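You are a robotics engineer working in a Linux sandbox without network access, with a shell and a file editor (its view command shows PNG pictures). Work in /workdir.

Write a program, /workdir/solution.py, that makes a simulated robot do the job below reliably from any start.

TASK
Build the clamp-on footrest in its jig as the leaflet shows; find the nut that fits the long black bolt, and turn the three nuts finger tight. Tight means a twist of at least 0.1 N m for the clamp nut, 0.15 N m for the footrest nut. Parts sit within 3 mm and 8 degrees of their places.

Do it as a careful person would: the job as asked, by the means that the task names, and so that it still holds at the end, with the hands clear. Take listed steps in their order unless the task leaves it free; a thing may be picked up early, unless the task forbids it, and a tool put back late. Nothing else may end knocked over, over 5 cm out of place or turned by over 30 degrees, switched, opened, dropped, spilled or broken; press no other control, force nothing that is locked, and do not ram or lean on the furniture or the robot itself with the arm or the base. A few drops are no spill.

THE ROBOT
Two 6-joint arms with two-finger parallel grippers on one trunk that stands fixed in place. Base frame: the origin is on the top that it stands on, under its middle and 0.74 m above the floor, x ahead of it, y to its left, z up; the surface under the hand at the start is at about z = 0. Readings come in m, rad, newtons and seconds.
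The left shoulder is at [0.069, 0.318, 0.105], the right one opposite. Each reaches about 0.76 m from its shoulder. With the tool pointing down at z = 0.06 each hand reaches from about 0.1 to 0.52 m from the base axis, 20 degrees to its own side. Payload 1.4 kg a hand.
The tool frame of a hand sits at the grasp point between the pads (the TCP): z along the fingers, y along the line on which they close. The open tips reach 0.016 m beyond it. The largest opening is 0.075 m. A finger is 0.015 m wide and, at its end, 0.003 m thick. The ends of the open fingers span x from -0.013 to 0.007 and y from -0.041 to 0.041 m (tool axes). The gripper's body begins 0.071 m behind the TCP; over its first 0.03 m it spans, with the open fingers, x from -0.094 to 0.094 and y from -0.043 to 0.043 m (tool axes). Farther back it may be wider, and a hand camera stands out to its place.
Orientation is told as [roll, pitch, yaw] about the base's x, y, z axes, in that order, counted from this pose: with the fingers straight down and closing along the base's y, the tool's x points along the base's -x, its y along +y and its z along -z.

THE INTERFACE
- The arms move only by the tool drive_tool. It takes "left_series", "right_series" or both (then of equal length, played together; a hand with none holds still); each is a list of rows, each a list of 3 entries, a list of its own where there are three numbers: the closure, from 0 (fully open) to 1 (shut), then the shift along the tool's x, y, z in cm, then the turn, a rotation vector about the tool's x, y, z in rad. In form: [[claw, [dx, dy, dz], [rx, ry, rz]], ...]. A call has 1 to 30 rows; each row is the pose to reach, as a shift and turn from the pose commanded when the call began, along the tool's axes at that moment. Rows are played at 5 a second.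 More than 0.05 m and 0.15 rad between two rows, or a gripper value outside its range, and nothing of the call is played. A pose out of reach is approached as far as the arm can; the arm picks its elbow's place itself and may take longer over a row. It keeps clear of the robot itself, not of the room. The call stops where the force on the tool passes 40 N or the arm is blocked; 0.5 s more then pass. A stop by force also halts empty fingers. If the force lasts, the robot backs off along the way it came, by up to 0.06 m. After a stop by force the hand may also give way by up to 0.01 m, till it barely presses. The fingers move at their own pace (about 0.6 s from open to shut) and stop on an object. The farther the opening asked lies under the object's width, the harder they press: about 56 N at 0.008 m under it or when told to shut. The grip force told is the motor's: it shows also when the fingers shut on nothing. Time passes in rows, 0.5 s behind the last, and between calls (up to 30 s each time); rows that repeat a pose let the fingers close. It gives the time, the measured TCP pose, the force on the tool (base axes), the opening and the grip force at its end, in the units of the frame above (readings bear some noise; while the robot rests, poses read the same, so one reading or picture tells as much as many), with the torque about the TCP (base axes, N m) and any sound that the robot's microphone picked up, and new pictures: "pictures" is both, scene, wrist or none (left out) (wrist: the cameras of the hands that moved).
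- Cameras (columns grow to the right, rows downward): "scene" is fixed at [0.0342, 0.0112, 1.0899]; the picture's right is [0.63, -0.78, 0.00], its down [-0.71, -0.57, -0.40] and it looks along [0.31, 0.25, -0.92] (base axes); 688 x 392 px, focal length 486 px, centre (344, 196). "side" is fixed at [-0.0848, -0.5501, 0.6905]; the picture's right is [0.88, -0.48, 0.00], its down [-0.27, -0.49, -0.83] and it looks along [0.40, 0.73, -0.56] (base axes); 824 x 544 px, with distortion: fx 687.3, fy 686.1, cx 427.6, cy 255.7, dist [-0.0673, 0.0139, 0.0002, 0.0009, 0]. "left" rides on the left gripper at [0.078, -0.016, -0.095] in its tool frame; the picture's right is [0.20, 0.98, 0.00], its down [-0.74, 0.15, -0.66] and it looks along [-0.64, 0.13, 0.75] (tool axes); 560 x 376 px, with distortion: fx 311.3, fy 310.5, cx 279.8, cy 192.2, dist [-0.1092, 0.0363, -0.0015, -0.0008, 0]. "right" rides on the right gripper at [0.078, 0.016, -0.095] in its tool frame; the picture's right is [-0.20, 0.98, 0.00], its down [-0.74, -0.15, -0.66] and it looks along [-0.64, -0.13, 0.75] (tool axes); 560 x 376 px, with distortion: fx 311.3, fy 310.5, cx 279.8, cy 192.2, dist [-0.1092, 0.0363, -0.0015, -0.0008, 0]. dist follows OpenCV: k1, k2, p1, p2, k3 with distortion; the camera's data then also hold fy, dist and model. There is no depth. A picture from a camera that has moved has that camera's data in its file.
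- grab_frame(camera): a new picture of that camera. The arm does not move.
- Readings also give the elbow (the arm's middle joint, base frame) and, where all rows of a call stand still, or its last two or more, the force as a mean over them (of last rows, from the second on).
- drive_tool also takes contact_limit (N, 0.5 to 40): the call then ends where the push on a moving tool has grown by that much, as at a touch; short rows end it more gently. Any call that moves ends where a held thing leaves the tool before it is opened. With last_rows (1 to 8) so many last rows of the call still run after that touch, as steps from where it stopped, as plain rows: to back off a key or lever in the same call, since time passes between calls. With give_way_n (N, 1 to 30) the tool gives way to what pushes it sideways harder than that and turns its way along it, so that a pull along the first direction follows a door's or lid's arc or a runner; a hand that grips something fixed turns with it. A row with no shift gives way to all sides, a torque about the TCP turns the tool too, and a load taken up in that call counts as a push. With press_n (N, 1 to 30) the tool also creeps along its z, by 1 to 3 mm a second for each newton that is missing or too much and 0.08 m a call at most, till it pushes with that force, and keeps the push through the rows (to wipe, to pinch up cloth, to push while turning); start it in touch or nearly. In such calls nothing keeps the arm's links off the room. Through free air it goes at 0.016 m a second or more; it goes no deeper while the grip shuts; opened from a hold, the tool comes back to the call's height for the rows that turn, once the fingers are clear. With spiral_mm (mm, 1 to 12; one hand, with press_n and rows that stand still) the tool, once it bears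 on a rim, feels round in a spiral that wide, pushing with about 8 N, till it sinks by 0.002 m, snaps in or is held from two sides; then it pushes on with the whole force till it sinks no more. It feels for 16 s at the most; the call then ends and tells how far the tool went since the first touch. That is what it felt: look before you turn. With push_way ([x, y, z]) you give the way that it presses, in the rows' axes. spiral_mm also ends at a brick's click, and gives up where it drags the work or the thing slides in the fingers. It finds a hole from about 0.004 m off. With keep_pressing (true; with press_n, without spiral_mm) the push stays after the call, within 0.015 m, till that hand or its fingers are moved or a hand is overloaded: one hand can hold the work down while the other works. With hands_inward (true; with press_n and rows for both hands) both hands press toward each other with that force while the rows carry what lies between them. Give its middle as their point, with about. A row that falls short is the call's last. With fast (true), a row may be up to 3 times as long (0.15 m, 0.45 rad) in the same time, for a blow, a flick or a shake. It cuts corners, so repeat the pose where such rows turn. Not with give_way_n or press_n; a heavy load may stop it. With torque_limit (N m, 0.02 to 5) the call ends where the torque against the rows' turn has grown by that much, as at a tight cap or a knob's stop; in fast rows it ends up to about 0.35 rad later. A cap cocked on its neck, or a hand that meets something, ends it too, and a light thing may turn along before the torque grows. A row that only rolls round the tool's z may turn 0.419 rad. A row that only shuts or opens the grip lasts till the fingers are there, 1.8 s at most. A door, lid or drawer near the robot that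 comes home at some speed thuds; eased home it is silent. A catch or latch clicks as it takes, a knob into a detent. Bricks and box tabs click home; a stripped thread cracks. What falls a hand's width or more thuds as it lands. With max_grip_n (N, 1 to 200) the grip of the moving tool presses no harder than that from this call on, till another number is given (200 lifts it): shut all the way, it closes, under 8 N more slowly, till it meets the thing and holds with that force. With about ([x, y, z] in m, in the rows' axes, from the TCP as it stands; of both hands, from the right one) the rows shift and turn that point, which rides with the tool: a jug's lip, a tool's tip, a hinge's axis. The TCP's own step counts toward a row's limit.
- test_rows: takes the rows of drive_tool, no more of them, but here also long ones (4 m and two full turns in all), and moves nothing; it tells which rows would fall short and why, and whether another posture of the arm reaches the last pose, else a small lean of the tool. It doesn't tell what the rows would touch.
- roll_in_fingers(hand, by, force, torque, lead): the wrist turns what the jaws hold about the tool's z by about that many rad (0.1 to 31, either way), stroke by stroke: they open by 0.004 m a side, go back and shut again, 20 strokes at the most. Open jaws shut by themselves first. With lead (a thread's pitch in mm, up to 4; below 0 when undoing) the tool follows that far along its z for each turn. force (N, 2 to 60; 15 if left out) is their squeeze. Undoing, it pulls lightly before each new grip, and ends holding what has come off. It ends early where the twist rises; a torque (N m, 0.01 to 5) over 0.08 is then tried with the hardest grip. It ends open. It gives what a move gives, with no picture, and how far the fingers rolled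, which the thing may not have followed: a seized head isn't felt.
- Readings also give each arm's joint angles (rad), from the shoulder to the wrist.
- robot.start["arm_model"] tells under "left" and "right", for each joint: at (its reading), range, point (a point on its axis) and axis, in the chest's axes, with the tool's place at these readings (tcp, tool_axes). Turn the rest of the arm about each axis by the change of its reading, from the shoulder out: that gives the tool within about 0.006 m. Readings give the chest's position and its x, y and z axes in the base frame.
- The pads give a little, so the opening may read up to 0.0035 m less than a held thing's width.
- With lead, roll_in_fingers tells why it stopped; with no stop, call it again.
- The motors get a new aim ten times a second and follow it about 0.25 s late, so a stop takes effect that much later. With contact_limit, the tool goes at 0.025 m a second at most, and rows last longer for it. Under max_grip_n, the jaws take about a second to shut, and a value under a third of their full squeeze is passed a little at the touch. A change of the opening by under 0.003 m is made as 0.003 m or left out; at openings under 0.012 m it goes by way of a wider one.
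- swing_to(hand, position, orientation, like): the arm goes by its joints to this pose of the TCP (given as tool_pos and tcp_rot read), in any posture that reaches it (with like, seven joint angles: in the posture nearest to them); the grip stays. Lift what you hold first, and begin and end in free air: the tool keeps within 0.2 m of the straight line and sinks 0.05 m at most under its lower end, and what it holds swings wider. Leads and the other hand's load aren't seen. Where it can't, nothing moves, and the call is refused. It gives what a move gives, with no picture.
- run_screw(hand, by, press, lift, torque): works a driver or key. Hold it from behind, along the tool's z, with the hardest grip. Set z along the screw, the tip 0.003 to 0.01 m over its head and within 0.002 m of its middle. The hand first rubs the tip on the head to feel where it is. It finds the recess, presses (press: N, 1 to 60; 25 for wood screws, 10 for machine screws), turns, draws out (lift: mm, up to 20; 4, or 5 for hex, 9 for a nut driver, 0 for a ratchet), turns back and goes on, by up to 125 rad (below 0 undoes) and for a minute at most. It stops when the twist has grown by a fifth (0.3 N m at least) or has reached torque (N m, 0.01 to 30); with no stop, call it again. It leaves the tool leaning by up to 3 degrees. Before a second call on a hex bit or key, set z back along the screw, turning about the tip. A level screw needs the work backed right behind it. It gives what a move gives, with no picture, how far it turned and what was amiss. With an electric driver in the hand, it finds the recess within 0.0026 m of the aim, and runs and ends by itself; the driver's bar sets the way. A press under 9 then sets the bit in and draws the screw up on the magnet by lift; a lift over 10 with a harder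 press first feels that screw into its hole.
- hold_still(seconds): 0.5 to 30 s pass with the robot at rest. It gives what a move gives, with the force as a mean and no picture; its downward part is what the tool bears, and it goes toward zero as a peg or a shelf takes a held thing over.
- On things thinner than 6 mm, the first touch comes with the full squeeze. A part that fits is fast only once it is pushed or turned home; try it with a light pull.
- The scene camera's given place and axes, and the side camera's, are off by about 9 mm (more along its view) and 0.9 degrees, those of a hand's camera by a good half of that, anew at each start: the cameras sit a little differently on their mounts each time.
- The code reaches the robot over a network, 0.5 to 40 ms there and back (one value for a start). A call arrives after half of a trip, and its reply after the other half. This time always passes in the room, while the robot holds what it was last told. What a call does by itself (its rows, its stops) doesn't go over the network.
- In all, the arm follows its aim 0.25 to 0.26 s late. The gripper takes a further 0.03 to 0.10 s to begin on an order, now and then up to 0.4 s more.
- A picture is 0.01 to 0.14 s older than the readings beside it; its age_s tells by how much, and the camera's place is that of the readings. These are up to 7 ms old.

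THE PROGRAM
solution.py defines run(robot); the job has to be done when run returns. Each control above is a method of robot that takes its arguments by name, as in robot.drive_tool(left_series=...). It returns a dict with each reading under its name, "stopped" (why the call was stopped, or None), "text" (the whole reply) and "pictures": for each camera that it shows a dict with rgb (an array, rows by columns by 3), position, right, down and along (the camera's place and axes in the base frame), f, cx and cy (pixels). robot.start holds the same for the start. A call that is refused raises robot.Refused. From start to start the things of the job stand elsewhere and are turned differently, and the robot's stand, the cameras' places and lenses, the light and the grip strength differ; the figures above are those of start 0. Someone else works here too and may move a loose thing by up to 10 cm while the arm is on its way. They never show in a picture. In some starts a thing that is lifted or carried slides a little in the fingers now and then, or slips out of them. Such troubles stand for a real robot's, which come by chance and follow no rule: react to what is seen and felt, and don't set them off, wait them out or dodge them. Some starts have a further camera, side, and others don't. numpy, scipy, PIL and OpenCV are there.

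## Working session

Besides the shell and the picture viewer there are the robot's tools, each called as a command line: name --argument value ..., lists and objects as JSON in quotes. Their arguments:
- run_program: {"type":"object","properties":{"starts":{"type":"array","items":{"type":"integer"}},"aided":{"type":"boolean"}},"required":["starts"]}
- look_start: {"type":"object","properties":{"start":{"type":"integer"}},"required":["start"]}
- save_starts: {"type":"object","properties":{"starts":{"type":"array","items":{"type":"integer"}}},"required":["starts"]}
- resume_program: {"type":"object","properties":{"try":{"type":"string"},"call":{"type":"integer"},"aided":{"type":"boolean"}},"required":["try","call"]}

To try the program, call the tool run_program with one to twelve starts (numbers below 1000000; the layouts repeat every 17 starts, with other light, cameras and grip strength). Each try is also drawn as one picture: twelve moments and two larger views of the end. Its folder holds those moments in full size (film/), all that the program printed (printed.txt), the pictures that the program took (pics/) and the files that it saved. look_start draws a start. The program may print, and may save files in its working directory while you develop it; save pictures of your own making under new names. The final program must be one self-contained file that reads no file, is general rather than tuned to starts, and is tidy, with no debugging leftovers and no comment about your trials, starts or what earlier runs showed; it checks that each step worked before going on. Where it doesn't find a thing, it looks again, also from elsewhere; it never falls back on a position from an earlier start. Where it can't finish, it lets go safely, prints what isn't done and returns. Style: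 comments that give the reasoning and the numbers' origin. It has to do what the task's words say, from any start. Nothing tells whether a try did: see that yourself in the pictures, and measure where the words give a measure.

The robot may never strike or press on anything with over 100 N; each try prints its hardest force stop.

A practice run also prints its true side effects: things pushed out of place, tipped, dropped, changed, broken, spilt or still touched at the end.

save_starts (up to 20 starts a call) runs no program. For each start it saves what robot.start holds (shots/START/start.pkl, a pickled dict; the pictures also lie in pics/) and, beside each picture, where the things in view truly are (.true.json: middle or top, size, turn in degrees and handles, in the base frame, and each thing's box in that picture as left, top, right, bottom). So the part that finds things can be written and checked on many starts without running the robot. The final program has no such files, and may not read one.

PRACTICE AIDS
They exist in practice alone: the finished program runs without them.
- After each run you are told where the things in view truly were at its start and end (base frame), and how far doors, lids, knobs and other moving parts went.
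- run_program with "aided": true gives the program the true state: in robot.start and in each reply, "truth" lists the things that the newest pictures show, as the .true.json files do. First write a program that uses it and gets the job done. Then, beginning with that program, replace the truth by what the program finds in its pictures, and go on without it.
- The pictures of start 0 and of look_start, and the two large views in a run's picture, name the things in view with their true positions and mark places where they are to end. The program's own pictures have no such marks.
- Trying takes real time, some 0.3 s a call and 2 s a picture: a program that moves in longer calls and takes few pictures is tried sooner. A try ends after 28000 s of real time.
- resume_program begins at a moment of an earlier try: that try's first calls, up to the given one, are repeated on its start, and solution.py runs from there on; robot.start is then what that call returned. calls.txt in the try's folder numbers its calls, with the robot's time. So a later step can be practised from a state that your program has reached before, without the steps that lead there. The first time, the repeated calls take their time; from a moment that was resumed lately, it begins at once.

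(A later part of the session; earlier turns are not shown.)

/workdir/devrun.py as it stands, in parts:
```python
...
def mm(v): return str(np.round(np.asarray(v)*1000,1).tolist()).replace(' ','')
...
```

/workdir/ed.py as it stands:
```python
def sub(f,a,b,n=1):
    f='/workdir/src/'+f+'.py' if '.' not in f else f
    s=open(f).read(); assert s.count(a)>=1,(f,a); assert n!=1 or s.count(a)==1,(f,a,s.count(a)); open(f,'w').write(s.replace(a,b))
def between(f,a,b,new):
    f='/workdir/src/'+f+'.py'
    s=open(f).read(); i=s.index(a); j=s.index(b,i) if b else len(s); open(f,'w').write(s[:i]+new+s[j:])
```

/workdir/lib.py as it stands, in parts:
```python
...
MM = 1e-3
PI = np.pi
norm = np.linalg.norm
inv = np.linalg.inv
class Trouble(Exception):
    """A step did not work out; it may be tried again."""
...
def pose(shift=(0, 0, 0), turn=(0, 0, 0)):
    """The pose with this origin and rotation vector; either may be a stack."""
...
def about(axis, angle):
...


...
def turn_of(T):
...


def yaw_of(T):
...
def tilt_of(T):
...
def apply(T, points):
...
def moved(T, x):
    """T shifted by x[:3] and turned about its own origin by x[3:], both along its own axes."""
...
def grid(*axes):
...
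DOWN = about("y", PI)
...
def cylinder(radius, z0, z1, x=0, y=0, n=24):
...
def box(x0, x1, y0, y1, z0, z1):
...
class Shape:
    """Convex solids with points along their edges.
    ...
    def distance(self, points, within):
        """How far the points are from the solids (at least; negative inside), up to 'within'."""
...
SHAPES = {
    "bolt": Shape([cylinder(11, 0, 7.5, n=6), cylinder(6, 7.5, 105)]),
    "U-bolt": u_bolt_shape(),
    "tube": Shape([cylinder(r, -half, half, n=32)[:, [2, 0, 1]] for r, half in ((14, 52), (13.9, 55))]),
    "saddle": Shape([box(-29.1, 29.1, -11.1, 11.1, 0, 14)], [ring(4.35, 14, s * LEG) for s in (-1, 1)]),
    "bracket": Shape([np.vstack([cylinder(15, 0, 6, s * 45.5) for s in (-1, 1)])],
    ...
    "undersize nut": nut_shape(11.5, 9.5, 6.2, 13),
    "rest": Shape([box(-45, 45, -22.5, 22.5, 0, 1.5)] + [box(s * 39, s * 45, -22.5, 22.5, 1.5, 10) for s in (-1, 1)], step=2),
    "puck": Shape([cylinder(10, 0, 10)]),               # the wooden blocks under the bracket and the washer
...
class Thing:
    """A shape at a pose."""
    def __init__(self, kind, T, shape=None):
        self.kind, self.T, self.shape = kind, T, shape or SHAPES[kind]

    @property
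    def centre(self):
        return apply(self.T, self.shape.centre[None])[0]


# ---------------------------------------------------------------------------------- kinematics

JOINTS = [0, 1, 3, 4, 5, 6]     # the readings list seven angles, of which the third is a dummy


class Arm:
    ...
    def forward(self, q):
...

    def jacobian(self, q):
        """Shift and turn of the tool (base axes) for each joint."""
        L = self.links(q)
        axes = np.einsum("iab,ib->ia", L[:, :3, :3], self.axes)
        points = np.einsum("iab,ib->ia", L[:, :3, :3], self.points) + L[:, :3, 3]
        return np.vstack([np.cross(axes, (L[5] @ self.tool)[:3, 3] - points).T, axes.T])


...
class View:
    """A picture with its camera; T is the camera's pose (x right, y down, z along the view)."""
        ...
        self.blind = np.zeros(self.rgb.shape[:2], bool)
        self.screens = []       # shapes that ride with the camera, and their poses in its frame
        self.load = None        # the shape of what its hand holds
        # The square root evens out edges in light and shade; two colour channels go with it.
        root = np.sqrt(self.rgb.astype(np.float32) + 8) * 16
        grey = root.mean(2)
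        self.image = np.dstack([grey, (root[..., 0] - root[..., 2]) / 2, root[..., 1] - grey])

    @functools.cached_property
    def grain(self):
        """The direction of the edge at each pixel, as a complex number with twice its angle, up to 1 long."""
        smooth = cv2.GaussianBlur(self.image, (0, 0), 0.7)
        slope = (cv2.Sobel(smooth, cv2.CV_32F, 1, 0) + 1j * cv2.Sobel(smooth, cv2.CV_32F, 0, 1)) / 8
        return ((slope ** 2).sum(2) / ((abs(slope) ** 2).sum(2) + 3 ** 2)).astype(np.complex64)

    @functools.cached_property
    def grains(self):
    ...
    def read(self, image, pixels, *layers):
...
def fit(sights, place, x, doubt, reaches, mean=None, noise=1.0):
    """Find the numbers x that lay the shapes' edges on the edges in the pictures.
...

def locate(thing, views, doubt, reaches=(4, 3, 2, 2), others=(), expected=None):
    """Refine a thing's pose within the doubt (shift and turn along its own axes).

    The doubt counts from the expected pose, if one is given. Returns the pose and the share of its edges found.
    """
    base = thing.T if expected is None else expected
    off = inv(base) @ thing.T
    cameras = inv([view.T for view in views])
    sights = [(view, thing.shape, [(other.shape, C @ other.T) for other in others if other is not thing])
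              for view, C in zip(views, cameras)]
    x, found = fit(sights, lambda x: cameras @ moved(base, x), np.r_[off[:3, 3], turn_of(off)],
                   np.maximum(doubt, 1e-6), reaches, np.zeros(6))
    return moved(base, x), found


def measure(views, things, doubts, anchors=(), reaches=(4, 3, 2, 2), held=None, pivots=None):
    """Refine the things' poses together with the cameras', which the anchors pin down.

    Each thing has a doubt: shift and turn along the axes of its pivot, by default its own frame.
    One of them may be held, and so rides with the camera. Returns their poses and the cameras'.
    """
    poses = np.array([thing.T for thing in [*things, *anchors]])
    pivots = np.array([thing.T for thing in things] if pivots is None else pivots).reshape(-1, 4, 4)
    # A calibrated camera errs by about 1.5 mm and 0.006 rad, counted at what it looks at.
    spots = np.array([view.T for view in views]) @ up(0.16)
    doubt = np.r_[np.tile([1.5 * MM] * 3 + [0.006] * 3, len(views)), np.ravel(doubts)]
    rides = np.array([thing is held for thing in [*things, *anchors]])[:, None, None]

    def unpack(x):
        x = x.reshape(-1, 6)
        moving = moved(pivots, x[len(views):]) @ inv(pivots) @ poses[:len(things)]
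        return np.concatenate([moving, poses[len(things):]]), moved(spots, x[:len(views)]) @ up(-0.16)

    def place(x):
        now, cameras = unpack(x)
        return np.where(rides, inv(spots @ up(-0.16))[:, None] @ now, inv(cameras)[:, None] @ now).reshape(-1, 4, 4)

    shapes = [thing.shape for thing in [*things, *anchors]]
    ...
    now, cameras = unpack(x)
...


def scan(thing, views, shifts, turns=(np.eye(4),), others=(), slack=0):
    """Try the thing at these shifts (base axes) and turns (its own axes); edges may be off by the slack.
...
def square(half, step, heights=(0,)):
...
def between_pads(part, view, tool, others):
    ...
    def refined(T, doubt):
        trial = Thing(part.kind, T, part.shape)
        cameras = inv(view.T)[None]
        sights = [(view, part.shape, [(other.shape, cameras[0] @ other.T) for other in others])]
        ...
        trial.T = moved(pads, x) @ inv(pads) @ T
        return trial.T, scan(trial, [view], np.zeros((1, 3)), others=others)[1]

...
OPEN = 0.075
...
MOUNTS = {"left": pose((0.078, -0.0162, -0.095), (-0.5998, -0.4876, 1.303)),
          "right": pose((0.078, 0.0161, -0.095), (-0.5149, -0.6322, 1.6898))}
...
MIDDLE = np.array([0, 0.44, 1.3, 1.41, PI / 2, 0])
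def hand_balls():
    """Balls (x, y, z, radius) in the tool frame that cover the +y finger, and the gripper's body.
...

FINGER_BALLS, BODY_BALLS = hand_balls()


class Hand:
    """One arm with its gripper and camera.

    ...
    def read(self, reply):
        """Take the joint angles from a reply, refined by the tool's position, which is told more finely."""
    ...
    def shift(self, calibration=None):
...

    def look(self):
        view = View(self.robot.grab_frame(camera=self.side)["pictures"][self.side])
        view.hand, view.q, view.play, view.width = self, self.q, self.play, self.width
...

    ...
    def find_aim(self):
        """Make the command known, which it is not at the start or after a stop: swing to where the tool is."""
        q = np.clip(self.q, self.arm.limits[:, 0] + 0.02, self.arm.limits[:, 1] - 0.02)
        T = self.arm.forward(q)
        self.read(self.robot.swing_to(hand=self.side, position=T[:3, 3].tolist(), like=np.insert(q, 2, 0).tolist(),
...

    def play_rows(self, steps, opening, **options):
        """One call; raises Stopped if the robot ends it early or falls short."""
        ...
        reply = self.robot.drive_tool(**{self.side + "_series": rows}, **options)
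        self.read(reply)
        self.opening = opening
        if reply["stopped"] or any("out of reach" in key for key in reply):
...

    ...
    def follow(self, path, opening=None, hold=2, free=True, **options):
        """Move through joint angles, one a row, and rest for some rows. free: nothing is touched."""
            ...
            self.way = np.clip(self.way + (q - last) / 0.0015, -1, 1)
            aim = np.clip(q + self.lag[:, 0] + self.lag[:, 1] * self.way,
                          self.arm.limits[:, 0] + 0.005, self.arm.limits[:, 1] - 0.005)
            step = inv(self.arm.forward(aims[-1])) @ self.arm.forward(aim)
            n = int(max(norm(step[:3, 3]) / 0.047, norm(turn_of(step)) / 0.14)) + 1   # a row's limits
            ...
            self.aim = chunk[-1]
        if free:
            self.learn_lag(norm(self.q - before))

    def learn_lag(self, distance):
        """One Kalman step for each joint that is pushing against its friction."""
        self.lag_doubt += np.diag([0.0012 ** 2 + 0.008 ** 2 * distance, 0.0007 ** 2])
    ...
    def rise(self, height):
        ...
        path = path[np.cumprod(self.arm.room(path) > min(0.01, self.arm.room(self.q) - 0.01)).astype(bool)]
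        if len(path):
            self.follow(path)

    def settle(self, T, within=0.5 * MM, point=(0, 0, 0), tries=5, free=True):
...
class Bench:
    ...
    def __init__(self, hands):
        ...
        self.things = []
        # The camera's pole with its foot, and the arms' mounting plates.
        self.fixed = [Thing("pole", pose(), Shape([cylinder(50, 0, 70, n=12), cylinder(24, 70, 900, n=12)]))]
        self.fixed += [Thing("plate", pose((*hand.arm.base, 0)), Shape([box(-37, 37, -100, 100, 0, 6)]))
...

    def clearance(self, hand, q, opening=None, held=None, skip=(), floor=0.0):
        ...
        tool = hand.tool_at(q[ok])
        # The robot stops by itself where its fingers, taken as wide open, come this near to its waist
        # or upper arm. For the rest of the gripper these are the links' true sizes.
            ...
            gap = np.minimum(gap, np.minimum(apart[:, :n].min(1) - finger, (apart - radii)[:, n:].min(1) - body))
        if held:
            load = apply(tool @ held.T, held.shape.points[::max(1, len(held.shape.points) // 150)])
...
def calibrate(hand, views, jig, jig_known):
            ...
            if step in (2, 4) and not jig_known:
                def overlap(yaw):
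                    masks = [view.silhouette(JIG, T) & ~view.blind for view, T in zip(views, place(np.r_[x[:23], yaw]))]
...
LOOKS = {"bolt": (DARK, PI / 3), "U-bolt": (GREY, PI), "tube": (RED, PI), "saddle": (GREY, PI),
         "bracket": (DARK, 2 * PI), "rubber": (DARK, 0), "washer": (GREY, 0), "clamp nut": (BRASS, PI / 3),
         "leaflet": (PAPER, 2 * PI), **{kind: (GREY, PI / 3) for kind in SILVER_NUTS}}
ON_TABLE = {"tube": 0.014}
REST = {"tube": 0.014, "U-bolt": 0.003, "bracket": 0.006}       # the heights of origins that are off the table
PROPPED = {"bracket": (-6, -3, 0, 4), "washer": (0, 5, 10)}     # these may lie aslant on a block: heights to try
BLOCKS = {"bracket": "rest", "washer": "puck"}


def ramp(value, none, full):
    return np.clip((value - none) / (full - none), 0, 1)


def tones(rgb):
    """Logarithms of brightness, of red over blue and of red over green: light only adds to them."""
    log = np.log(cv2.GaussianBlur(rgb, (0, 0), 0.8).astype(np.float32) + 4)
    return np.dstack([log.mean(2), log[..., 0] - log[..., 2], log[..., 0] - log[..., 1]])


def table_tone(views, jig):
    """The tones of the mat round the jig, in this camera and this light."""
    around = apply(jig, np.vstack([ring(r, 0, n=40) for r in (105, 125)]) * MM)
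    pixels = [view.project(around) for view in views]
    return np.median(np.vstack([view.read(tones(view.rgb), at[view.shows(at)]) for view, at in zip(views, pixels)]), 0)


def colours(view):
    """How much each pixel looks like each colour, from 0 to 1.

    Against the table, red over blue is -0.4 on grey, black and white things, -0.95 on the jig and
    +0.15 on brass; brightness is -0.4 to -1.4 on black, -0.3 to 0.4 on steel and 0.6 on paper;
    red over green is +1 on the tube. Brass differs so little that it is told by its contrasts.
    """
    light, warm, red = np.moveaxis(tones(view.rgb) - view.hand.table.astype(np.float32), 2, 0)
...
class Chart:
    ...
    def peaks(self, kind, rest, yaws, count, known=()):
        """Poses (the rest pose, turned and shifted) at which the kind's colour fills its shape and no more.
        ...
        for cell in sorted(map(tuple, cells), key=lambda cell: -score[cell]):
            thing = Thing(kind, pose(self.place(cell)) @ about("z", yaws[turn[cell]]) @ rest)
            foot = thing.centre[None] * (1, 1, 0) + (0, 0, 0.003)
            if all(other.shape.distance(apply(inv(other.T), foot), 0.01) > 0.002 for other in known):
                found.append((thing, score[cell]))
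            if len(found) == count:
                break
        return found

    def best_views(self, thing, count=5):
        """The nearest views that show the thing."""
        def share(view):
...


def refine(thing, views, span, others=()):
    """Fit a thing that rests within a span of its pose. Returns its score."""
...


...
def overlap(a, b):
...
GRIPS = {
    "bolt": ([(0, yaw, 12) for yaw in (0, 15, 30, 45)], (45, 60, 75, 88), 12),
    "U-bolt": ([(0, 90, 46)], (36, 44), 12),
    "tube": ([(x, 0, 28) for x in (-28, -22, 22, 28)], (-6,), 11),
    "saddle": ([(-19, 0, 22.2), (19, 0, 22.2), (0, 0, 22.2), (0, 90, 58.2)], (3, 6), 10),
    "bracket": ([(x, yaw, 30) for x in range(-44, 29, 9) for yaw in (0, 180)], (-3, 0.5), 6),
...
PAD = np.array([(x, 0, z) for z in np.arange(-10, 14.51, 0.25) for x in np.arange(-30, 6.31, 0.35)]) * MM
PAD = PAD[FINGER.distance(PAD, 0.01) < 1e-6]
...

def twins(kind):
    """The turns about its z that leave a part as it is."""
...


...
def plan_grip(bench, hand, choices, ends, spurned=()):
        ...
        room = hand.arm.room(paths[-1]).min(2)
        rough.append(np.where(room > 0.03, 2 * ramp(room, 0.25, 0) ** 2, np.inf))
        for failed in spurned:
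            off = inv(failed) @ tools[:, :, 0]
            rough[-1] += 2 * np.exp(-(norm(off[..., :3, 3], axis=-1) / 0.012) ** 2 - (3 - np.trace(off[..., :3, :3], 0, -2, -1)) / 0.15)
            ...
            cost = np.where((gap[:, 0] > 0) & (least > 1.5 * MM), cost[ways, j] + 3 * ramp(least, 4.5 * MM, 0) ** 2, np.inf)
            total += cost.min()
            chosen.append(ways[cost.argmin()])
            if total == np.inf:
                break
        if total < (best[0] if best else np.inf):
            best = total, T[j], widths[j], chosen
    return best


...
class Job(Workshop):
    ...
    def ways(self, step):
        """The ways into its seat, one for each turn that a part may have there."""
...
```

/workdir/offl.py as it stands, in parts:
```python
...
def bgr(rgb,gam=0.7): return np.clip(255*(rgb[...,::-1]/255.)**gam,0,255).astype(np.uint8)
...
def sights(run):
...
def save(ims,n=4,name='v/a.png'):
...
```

View /workdir/v/a.png

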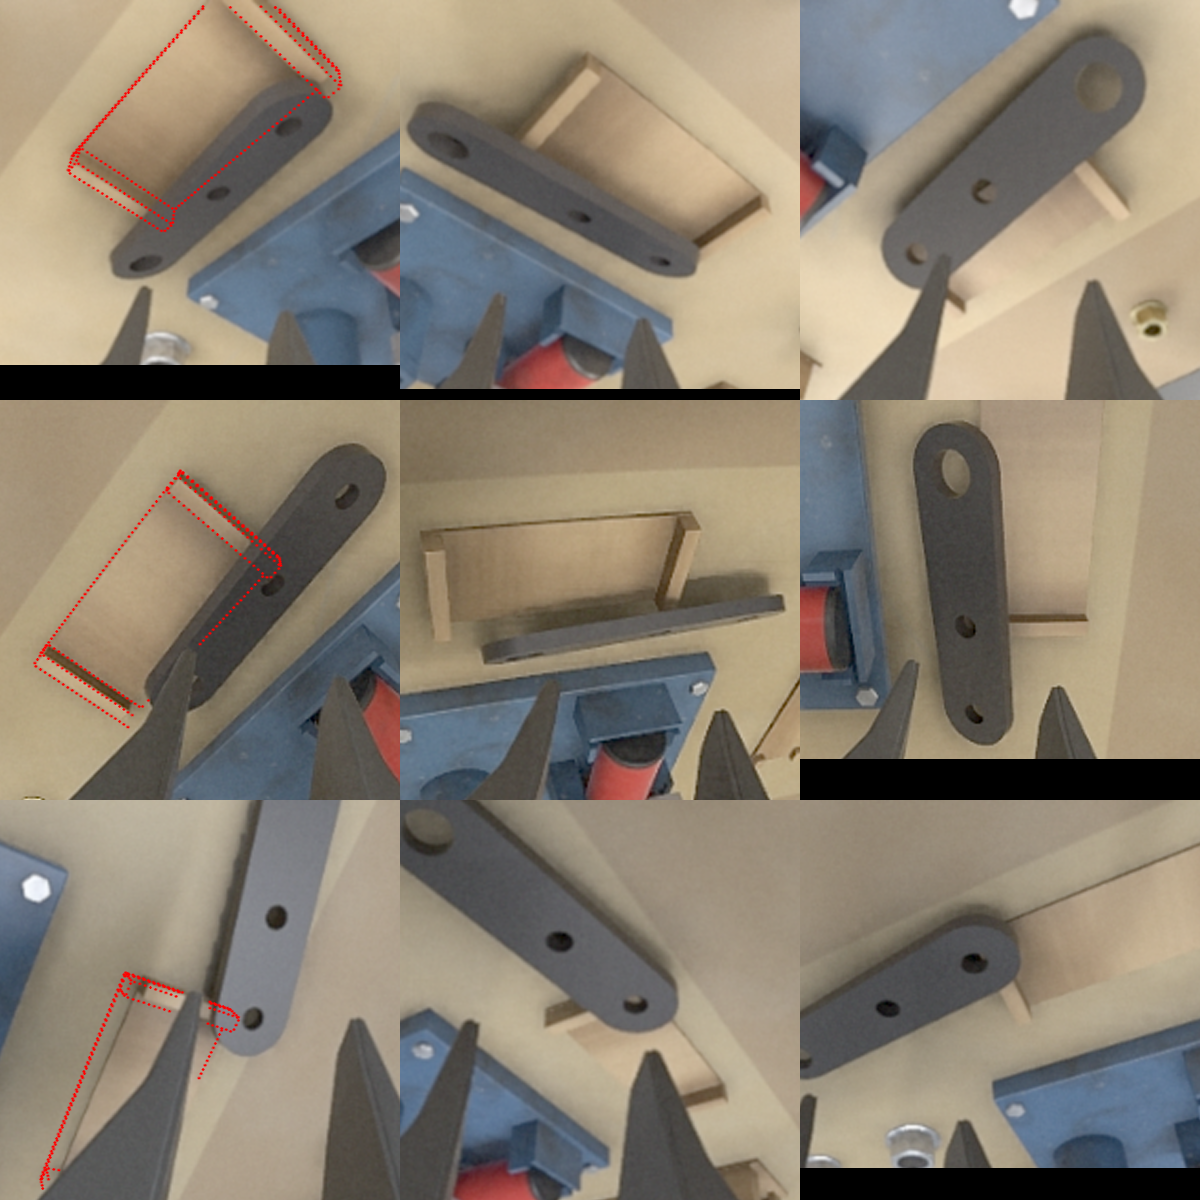

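```bash
cd /workdir; sed -i 's/        v.screens.append((b.shape,inv(v.T)@b.T)); pairs.append((v,job.jig.T@pose((-.12,-.002,0))@about(.z.,PI\/2)))/        v.screens.append((b.shape,inv(v.T)@b.T)); T=job.jig.T@pose((-.12,-.002,0))@about("z",PI\/2)\n        if len(v.edges(SHAPES["rest"],inv(v.T)@T)[0])>60: pairs.append((v,T))/; s/^sh=make(\*p); save.*/sh=make(*p)/' t8.py; python3 t8.py | tail -6; cat > t9.py <<'E'
from offl import *
ims=[]
for run in ('015_start19','015_start22','014_start8'):
    S=sights('runs/'+run); done={}
    for k,r in S:
        if k['things'] and k['part'][0] in('bracket','rubber','washer','footrest nut') and k['part'][0] not in done:
            done[k['part'][0]]=1; v=View(r['pictures']['left']); v.T=k['camera']
            ims.append(cv2.resize(bgr(v.rgb),(336,226)))
save(ims)
E
python3 t9.py; grep -A12 -E "^(rubber|washer|bracket) plan" runs/015_start22/notes.txt | grep -E "plan|sight|miss|caught" | cut -c1-110
```

```text
start -0.45974723
[43.6 22.4  5.2  8.8  2.1] -0.49905282
[44.4 22.   5.6  9.6  2.5] -0.5354238
[44.4 21.5  5.6 10.1  3. ] -0.5468794
[44.55 21.2   5.6  10.25  2.85] -0.56229204
[np.float64(0.55), np.float64(0.64), np.float64(0.59), np.float64(0.67), np.float64(0.49), np.float64(0.48), np.float64(0.48), np.float64(0.44), np.float64(0.48), np.float64(0.61)]
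bracket plan 1.01 pitch -0.6 [23.3,0.0,12.4]
 sight 0.68 0.70 0.85 [1.1,0.4,-1.0] [-3.4,3.7,23.4] arm [0.0,0.0,0.0]
 sight 0.70 0.70 0.82 [-0.0,0.5,0.6] [8.0,-9.1,8.5] arm [0.0,-0.7,0.7]
 sight 0.83 0.83 0.82 [-0.1,0.0,0.1] [1.0,-0.5,-1.6] arm [0.3,-0.5,0.6]
  miss [1.2,-0.1,-0.8]
 sight 0.83 0.83 0.83 [-0.1,-0.0,0.1] [0.2,0.0,-0.6] arm [0.6,-0.7,0.7]
  miss [0.2,-0.0,-0.5]
 sight 0.80 0.80 0.80 [-0.1,-0.0,0.1] [-1.1,-1.3,-0.0] arm [0.2,-0.4,0.0]
 sight 0.79 0.79 0.80 [0.2,-0.1,-0.1] [-0.9,-3.7,-1.4] arm [1.8,0.1,0.4]
  miss [1.3,0.2,-0.0]
 sight 0.75 0.75 0.78 [0.1,-0.0,-0.1] [0.6,-0.5,-1.1] arm [1.9,-0.7,-0.3]
rubber plan 0.09 pitch -0.4 [-4.0,0.0,47.7]
 sight 0.41 0.42 0.42 [0.6,0.4,-0.4] [-0.0,7.9,5.8] arm [0.0,0.0,0.0]
 sight 0.41 0.42 0.37 [0.0,0.0,-0.0] [-0.7,0.5,1.7] arm [1.1,-0.2,0.8]
 sight 0.44 0.44 0.44 [0.0,-0.0,-0.0] [1.4,-0.4,-0.1] arm [0.6,-0.2,0.5]
  miss [-1.3,0.9,-2.7]
 sight 0.41 0.42 0.44 [0.0,-0.0,-0.0] [-0.4,0.7,1.4] arm [1.6,0.1,1.2]
  miss [1.0,0.1,0.6]
 sight 0.46 0.46 0.48 [0.0,0.0,-0.0] [-0.2,-0.1,1.2] arm [1.0,0.5,0.5]
  miss [-0.7,0.4,0.8]
 sight 0.32 0.35 0.29 [0.2,0.5,-0.2] [-5.9,-1.3,6.5] arm [1.9,-0.1,0.8]
washer plan 0.34 pitch -0.3 [-1.5,0.0,15.9]
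 sight 0.65 0.66 0.65 [-0.5,0.1,0.3] [1.4,-4.8,-1.6] arm [-0.0,0.0,0.0]
 sight 0.65 0.65 0.64 [-0.0,-0.0,0.1] [3.4,0.9,-2.4] arm [1.3,1.0,1.0]
 sight 0.58 0.61 0.61 [-0.0,-0.0,0.1] [2.5,0.0,-1.9] arm [1.1,1.0,1.3]
  miss [0.3,0.1,-0.2]
 sight 0.61 0.62 0.63 [-0.0,-0.0,0.1] [2.2,-2.1,-1.6] arm [0.9,0.4,0.7]
  miss [-0.3,0.1,-0.4]
  caught [-0.4,0.2,1.5] 0 [2.0, -2.2, 2.7]
 sight 0.77 0.78 0.78 [0.1,-0.0,-0.0] [1.7,0.7,-1.0] arm [1.3,0.4,0.9]
```

View /workdir/v/a.png

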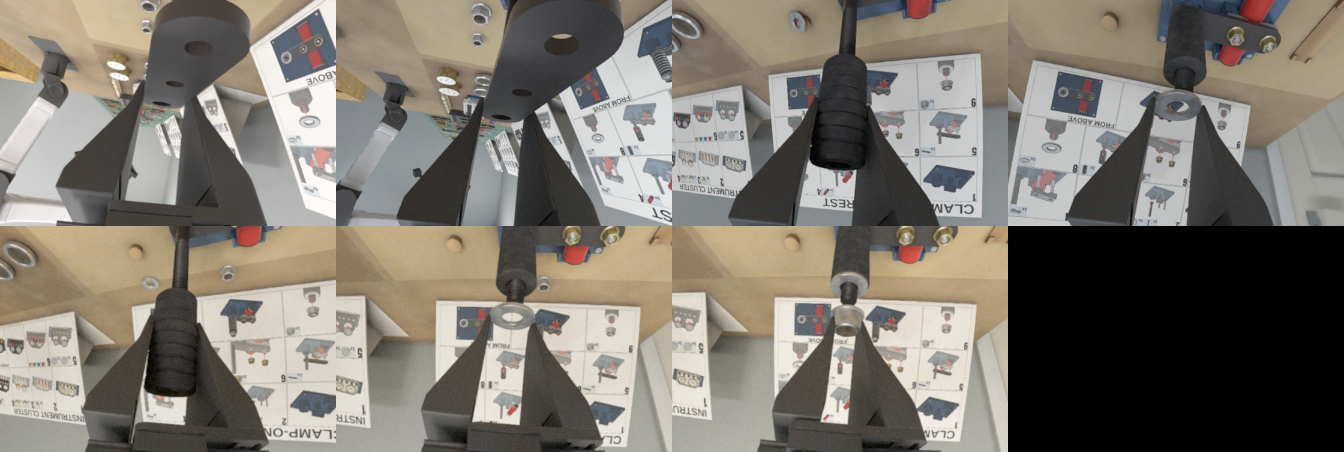

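```bash
cd /workdir; cp -r src old/src_015; cat > e1.py <<'E'
from ed import *
# ---- shapes
sub('b_shapes','''    "rest": Shape([box(-45, 45, -22.5, 22.5, 0, 1.5)] + [box(s * 39, s * 45, -22.5, 22.5, 1.5, 10) for s in (-1, 1)], step=2),''',
'''    "rest": Shape([box(-39, 39, -21.2, 21.2, 0, 2.8)] + [box(s * 39, s * 44.5, -21.2, 21.2, 0, 10) for s in (-1, 1)]),''')
sub('b_shapes','''        self.kind, self.T, self.shape = kind, T, shape or SHAPES[kind]
''','''        self.kind, self.T, self.shape = kind, T, shape or SHAPES[kind]
        self.score = 0          # how well it fits the pictures
        self.rests = None       # of a loose thing: the ways in which it may be lying
        self.rest = np.eye(4)   # and the one in which it does
        self.sure = False       # whether it has been seen from near
''')
sub('b_shapes','''        return apply(self.T, self.shape.centre[None])[0]
''','''        return apply(self.T, self.shape.centre[None])[0]

    @property
    def place(self):
        """The level pose on the table under its middle."""
        return pose(self.centre * (1, 1, 0)) @ about("z", yaw_of(self.T @ inv(self.rest)))
''')
# ---- view
between('d_view','def locate(','def measure(','''def locate(thing, views, doubt, reaches, others=(), pivot=None):
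    """A thing's pose, refined within the doubt: shift and turn along the pivot's axes, or the base's at its middle."""
    pivot = pose(thing.centre) if pivot is None else pivot
    cameras, rest = inv([view.T for view in views]), inv(pivot) @ thing.T
    sights = [(view, thing.shape, [(other.shape, C @ other.T) for other in others if other is not thing])
              for view, C in zip(views, cameras)]
    x, _ = fit(sights, lambda x: cameras @ moved(pivot, x) @ rest, np.zeros(6), np.maximum(doubt, 1e-6), reaches, noise=2)
    return moved(pivot, x) @ rest


''')
between('d_view','''        cameras = inv(view.T)[None]''','''        return trial.T, scan''','''        trial.T = locate(trial, [view], [doubt, 0.3 * MM, doubt, 0.01, 20 * doubt, 0.015], (8, 5, 3, 2, 2), others, pads)
''')
# ---- hand
sub('e_hand','''FINGER_BALLS, BODY_BALLS = hand_balls()
''','''FINGER_BALLS, BODY_BALLS = hand_balls()
# The robot refuses to bring its gripper, taken as wide open, near its own base and upper arm. These
# balls (one side, and the camera) and the sizes in own_gap match what test_rows refuses within 5 mm.
GUARDED = np.array([(7, 42, 11, 0), (-5, 38, -23, 14), (-3, 53, -62, 12), (-54, 47, -58, 17), (82, 18, -114, 16)]) * MM
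''')
sub('e_hand','''    def look(self):
''','''    def own_gap(self, q):
        """How far a stack of postures is from those that the robot refuses as meeting its body."""
        balls = np.vstack([GUARDED[:-1], GUARDED[:-1] * (1, -1, 1, 1),
                           GUARDED[-1:] * (1, np.sign(MOUNTS[self.side][1, 3]), 1, 1)])
        links, base = self.arm.links(q), np.r_[self.arm.base, 0]
        at = apply(links[..., 5, :, :] @ self.arm.tool, balls[:, :3])
        shoulder, elbow = self.arm.points[1:3]
        off = apply(inv(links[..., 1, :, :]), at) - shoulder
        along = np.clip(off[..., 2:], 0, (elbow - shoulder)[2])
        gaps = [norm(off - along * (0, 0, 1), axis=-1) - 0.04, norm(off, axis=-1) - 0.0465,
                norm(np.maximum(abs(at - base) - (0.018, 0.084, 0.051), 0), axis=-1) - 0.0205]
        return (np.min(gaps, 0) - balls[:, 3]).min(-1)

    def allowed(self, q):
        """Whether the robot would go to this posture, whichever way the command has to lead the joints."""
        if self.own_gap(q) > 0.018:
            return True
        if self.aim is None:
            self.find_aim()
        wide = np.r_[q[0], MIDDLE[1:5], q[5]]
        leads = self.lag[:, 0] + self.lag[:, 1] * grid([0], (-1, 1), (-1, 1), (-1, 1), [0], [0])
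        path = np.vstack([np.linspace(self.aim, wide, 8)[1:], np.linspace(wide, q, 8)[1:], q + leads])
        steps = inv(self.arm.forward(self.aim)) @ self.arm.forward(self.arm.within(path, 0.01))
        return "short" not in self.robot.test_rows(**self.rows(steps, self.opening))["text"]

    def look(self):
''')
sub('e_hand','''        q = np.clip(self.q, self.arm.limits[:, 0] + 0.02, self.arm.limits[:, 1] - 0.02)
''','''        q = self.arm.within(self.q, 0.02)
''')
between('e_hand','    def play_rows(','        self.read(reply)\n        self.opening','''    def rows(self, steps, opening):
        return {self.side + "_series": [[float(1 - opening / OPEN), (100 * T[:3, 3]).tolist(), turn_of(T).tolist()]
                                        for T in steps]}

    def play_rows(self, steps, opening, **options):
        """One call; raises Stopped if the robot ends it early or falls short."""
        reply = self.robot.drive_tool(**self.rows(steps, opening), **options)
''')
sub('e_hand','''            aim = np.clip(q + self.lag[:, 0] + self.lag[:, 1] * self.way,
                          self.arm.limits[:, 0] + 0.005, self.arm.limits[:, 1] - 0.005)
''','''            aim = self.arm.within(q + self.lag[:, 0] + self.lag[:, 1] * self.way, 0.005)
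''')
sub('e_hand','''        if free:
            self.learn_lag''','''        if free:
            # In free air, friction shows as 6 N upward at the most.
            if self.reply[self.side + "_force"][2] > 10:
                raise Trouble(f"the {self.side} hand has come down on something")
            self.learn_lag''')
sub('e_hand','''        if len(path):
            self.follow(path)
''','''        if len(path):
            self.follow(path, free=False)
''')
sub('c_arm','''    def jacobian(''','''    def within(self, q, margin):
        return np.clip(q, self.limits[:, 0] + margin, self.limits[:, 1] - margin)

    def jacobian(''')
# ---- plan
sub('f_plan','''        # The camera's pole with its foot, and the arms' mounting plates.
        self.fixed = [Thing("pole", pose(), Shape([cylinder(50, 0, 70, n=12), cylinder(24, 70, 900, n=12)]))]''',
'''        # The camera's pole, as wide as its foot since the robot keeps that far off, and the arms' mounting plates.
        self.fixed = [Thing("pole", pose(), Shape([cylinder(55, 0, 900, n=12)], step=20))]''')
between('f_plan','''        # The robot stops by itself where''','''        if held:''','''        gap = np.minimum(0.55 * (hand.own_gap(q[ok]) + 0.004), 0.02)      # counted short, as it is known less well
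''')
sub('i_grip','''            total += cost.min()
            chosen.append(ways[cost.argmin()])
            if total == np.inf:
                break
''','''            limit = best[0] if best else np.inf
            k = next((k for k in np.argsort(cost) if total + cost[k] < limit and hand.allowed(q[ways[k], j, 0])), None)
            if k is None:
                break
            total += cost[k]
            chosen.append(ways[k])
''')
sub('i_grip','''        if total < (best[0] if best else np.inf):
''','''        else:
''')
sub('i_grip','''        rough.append(np.where(room > 0.03, 2 * ramp(room, 0.25, 0) ** 2, np.inf))
''','''        rough.append(np.where(room > 0.03, 2 * ramp(room, 0.25, 0) ** 2, np.inf))
        rough[-1][room > 0.03] += ramp(hand.own_gap(paths[-1][room > 0.03]).min(1), 0.018, 0) ** 2
''')
between('i_grip','@functools.cache','def twins','''def leaning_grips(places, band):
    """The tool's poses, the widths and the costs of grips at some places, each with its width and cost.

    A place is a pose between the fingertips, and the pads hold on for a band above it. A grip may
    lean about the line on which the fingers close: the wrist cannot hold the tool upright high
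    over the table, and the gripper has to keep clear of the long bolt.
    """
    found = []
    for pitch in np.arange(-1.2, 1.21, 0.1):
        leaning = about("y", pitch) @ DOWN
        pad = apply(leaning, PAD)
        lowest = pad[:, 2].min()
        middle = pad[pad[:, 2] < lowest + band, 0].mean()
        found += [(place @ pose((-middle, 0, -lowest)) @ leaning, width, cost + (pitch + 0.1) ** 2)
                  for place, width, cost in places]
    return [np.array(column) for column in zip(*found)]


@functools.cache
def grips(kind):
    """All grips on a kind, in its own frame. Far from its middle, a part's weight twists it in the fingers."""
    places, heights, band = GRIPS[kind]
    return leaning_grips([(pose((x * MM, 0, height * MM)) @ about("z", np.radians(yaw)), width * MM,
                           (x / 80) ** 2 + 0.3 * (0 < height < 1))
                          for (x, yaw, width), height in itertools.product(places, heights)], band * MM)


def level_grips(thing):
    """Grips across a part that lies aslant or has fallen over, with the fingers closing level; in its own frame."""
    back = inv(thing.T) @ thing.place
    points, places = apply(inv(back), thing.shape.points), []
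    for x in np.linspace(-0.3, 0.3, 5) * np.ptp(points[:, 0]):
        slab = points[abs(points[:, 0] - x) < 6 * MM]
        sides = slab[[slab[:, 1].argmin(), slab[:, 1].argmax()]]
        T = back @ pose((x, sides[:, 1].mean(), max(sides[:, 2].min() - 6 * MM, 0.7 * MM)))
        places += [(T @ about("z", yaw), np.ptp(sides[:, 1]), (x / 0.08) ** 2) for yaw in (0, PI)]
    return leaning_grips(places, 8 * MM)


''')
# ---- find
between('h_find','ON_TABLE =','def ramp','''BLOCKS = {"bracket": "rest", "washer": "puck"}


def resting(kind, turn=np.eye(4), lift=0):
    """The pose of a part, so turned, with its middle over the origin and its lowest point at this height."""
    x, y, _ = turn[:3, :3] @ SHAPES[kind].centre
    return pose((-x, -y, lift - apply(turn, SHAPES[kind].corners)[:, 2].min())) @ turn


def laid_out(kind):
    """The ways in which a part may be laid out: level, and some of them on a block or half off it."""
    turns = {"bracket": [about("x", s * a) for s in (-1, 1) for a in (0.35, 0.48, 0.6)] + [*about("y", (-0.1, 0.1))],
             "washer": [about("z", yaw) @ about("x", a) for yaw in np.arange(0, 2 * PI, PI / 4) for a in (0.35, 0.55)]}
    level = [resting(kind, lift=0.003 * (kind == "U-bolt"))]        # that one stands in a holder
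    return level + [resting(kind, lift=0.01)] * (kind in BLOCKS) + [resting(kind, turn) for turn in turns.get(kind, [])]


def fallen(kind):
    """The ways in which a part may lie after a fall, with its axis along x: on its side, and upside down."""
    slope, spin = {"bolt": (0.035, PI / 6), "U-bolt": (0, PI / 2), "rubber": (0, 0)}.get(kind, (None, 0))
    if "nut" in kind:       # on its flange's rim and the top of a flat
        side = resting(kind, about("y", PI / 2 + 0.27) @ about("z", PI / 6))
        return [*(about("z", np.arange(0, 2 * PI, PI / 6)) @ side), resting(kind, about("y", PI))]
    return [] if slope is None else [*(about("z", (0, PI)) @ resting(kind, about("y", PI / 2 + slope) @ about("z", spin)))]


''')
between('h_find','''            thing = Thing(kind, pose(self.place(cell))''','''    def best_views''','''            thing = Thing(kind, pose(self.place(cell)) @ about("z", yaws[turn[cell]]) @ rest)
            thing.rest, thing.score = rest, score[cell]
            foot = thing.centre[None] * (1, 1, 0) + (0, 0, 0.003)
            if all(other.shape.distance(apply(inv(other.T), foot), 0.01) > 0.002 for other in known):
                found.append(thing)
            if len(found) == count:
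                break
        return found

''')
between('h_find','def refine(','def overlap','''def freedom(thing):
    """The doubt in a loose thing's pose. Only one that leans on a block may have any height and tilt."""
    aslant = 0.05 < tilt_of(thing.rest) < 1
    return np.array([2 * MM, 2 * MM, 2 * MM * aslant, 0.1 * aslant, 0.1 * aslant, 0.1])


def refine(kind, place, rests, views, span, others=()):
    """The thing of this kind that fits best within a span of a place, lying in one of these ways."""
    trials = []
    for rest in rests:
        period = LOOKS[kind][1] if abs(rest[2, 2]) > 0.99 else 0 if SHAPES[kind].radius < 0.02 else PI
        yaws = np.arange(0, PI / 3, PI / 12) if 0 < period < 2 else np.arange(-0.1, 0.11, 0.05) if period else [0]
        thing = Thing(kind, place @ rest)
        turns = inv(rest) @ about("z", np.r_[yaws, np.add(yaws, PI)] if kind == "bracket" else yaws) @ rest
        thing.T, thing.score = scan(thing, views, square(span, 1 * MM), turns, others)
        thing.rests, thing.rest = rests, rest
        trials.append(thing)
    trials = sorted(trials, key=lambda thing: -thing.score)[:3]
    for thing in trials:
        if thing.score > 0.12:
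            thing.T = locate(thing, views, freedom(thing), (3, 3, 2, 2), others)
        # The views disagree by a millimetre or two, which is as much as the nuts differ; so each gets its own shift.
        thing.score = np.mean([scan(thing, [view], square(2.5 * MM, 0.5 * MM), others=others)[1] for view in views] or 0)
    return max(trials, key=lambda thing: thing.score - 0.03 * (tilt_of(thing.rest) > 0.05))


def candidates(chart, kind, known, may_have_fallen=False):
    """The things of this kind that the chart and its pictures suggest."""
    groups = [laid_out(kind)]
    if may_have_fallen and "nut" in kind:       # these make the same blot however they lie
        groups[0] += fallen(kind)
    elif may_have_fallen and fallen(kind):
        groups.append(fallen(kind))
    found = []
    for rests in groups:
        yaws = [0] if LOOKS[kind][1] < 2 and tilt_of(rests[0]) < 1 else np.arange(0, PI, PI / 16)
        for blot in chart.peaks(kind, rests[0], yaws, 10, known):
            found.append(refine(kind, blot.place, rests, chart.best_views(blot, 4), 6 * MM))
            found[-1].score += 0.5 * blot.score
    return found


def find(chart, kinds, known):
    """The likeliest thing of each of these kinds, as far as there is one. Each place goes to what fits it best."""
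    found, wanted = [], list(kinds)
    for thing in sorted((thing for kind in sorted(set(kinds)) for thing in candidates(chart, kind, known)),
                        key=lambda thing: -thing.score):
        if thing.kind in wanted and not any(overlap(thing, other) for other in found):
            wanted.remove(thing.kind)
            found.append(thing)
    return found


''')
E
python3 e1.py; cat runs/015_start18/notes.txt | cut -c1-150 | head -30; grep -n "U-bolt\|u-bolt" runs/015_start18/printed.txt | head
```

```text
checkpoint 0 call 60
inspect bolt [0.7] bolt [106.0,539.8,0.2] 0.0
bolt plan 0.00 pitch -0.1 [-2.5,-0.7,60.0]
 over 0.7 [1.0,2.5,0.0]
 at [0.1,0.6,1.3]
 sight 0.61 0.63 0.64 [-1.0,0.8,-0.5] [-11.3,-14.1,-9.3] arm [-0.0,0.0,-0.0]
 sight 0.51 0.59 0.66 [-0.6,0.2,0.6] [-4.7,-52.3,-51.2] arm [-0.2,-0.2,-0.4]
 sight 0.62 0.62 0.62 [0.0,-0.0,0.1] [0.7,-3.1,-1.7] arm [0.1,-0.9,1.3]
  miss [1.2,-1.0,2.5]
 sight 0.59 0.59 0.59 [0.0,-0.1,-0.1] [1.6,-0.3,-2.3] arm [-0.6,-0.3,0.6]
  miss [-1.3,0.5,-0.9]
 sight 0.57 0.57 0.57 [-0.1,-0.0,-0.1] [0.3,-1.6,-1.5] arm [-0.5,-0.3,1.0]
  miss [0.8,0.9,1.5]
 sight 0.63 0.65 0.61 [0.3,0.1,0.1] [-2.9,3.7,-0.2] arm [1.0,0.1,1.2]
 down [1.5,0.9,-1.9] [5.9,-3.0,-0.3] [4.2, 1.0, -0.1]
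 seated 0.78 [-0.1,0.5,-0.1] bol 0.78 [-0.1,0.5,-0.1]0
checkpoint 1 call 106
inspect U-bolt [0.05] U-bolt [-80.1,140.7,3.0] 0.0
TROUBLE the U-bolt is not where it was
seek U-bolt 0.14 3 [(array([-0.043, -0.015,  0.034]), np.float64(0.49))]
inspect U-bolt [0.02] U-bolt [-42.5,-18.0,3.0] 0.0
TROUBLE the U-bolt is not where it was
seek U-bolt 0.14 1 [(array([-0.049,  0.006,  0.033]), np.float64(0.65))]
inspect U-bolt [0.15] U-bolt [-55.6,12.3,2.8] 0.0
TROUBLE the U-bolt is not where it was
seek U-bolt 0.14 4 [(array([-0.082,  0.023,  0.032]), np.float64(0.37))]
inspect U-bolt [0.] U-bolt [-81.6,23.0,3.0] 0.0
TROUBLE the U-bolt is not where it was
1:TROUBLE the U-bolt is not where it was
2:seek U-bolt 0.14 3 [(array([-0.043, -0.015,  0.034]), np.float64(0.49))]
5:TROUBLE the U-bolt is not where it was
10:seek U-bolt 0.14 1 [(array([-0.049,  0.006,  0.033]), np.float64(0.65))]
13:TROUBLE the U-bolt is not where it was
15:seek U-bolt 0.14 4 [(array([-0.082,  0.023,  0.032]), np.float64(0.37))]
19:TROUBLE the U-bolt is not where it was
```

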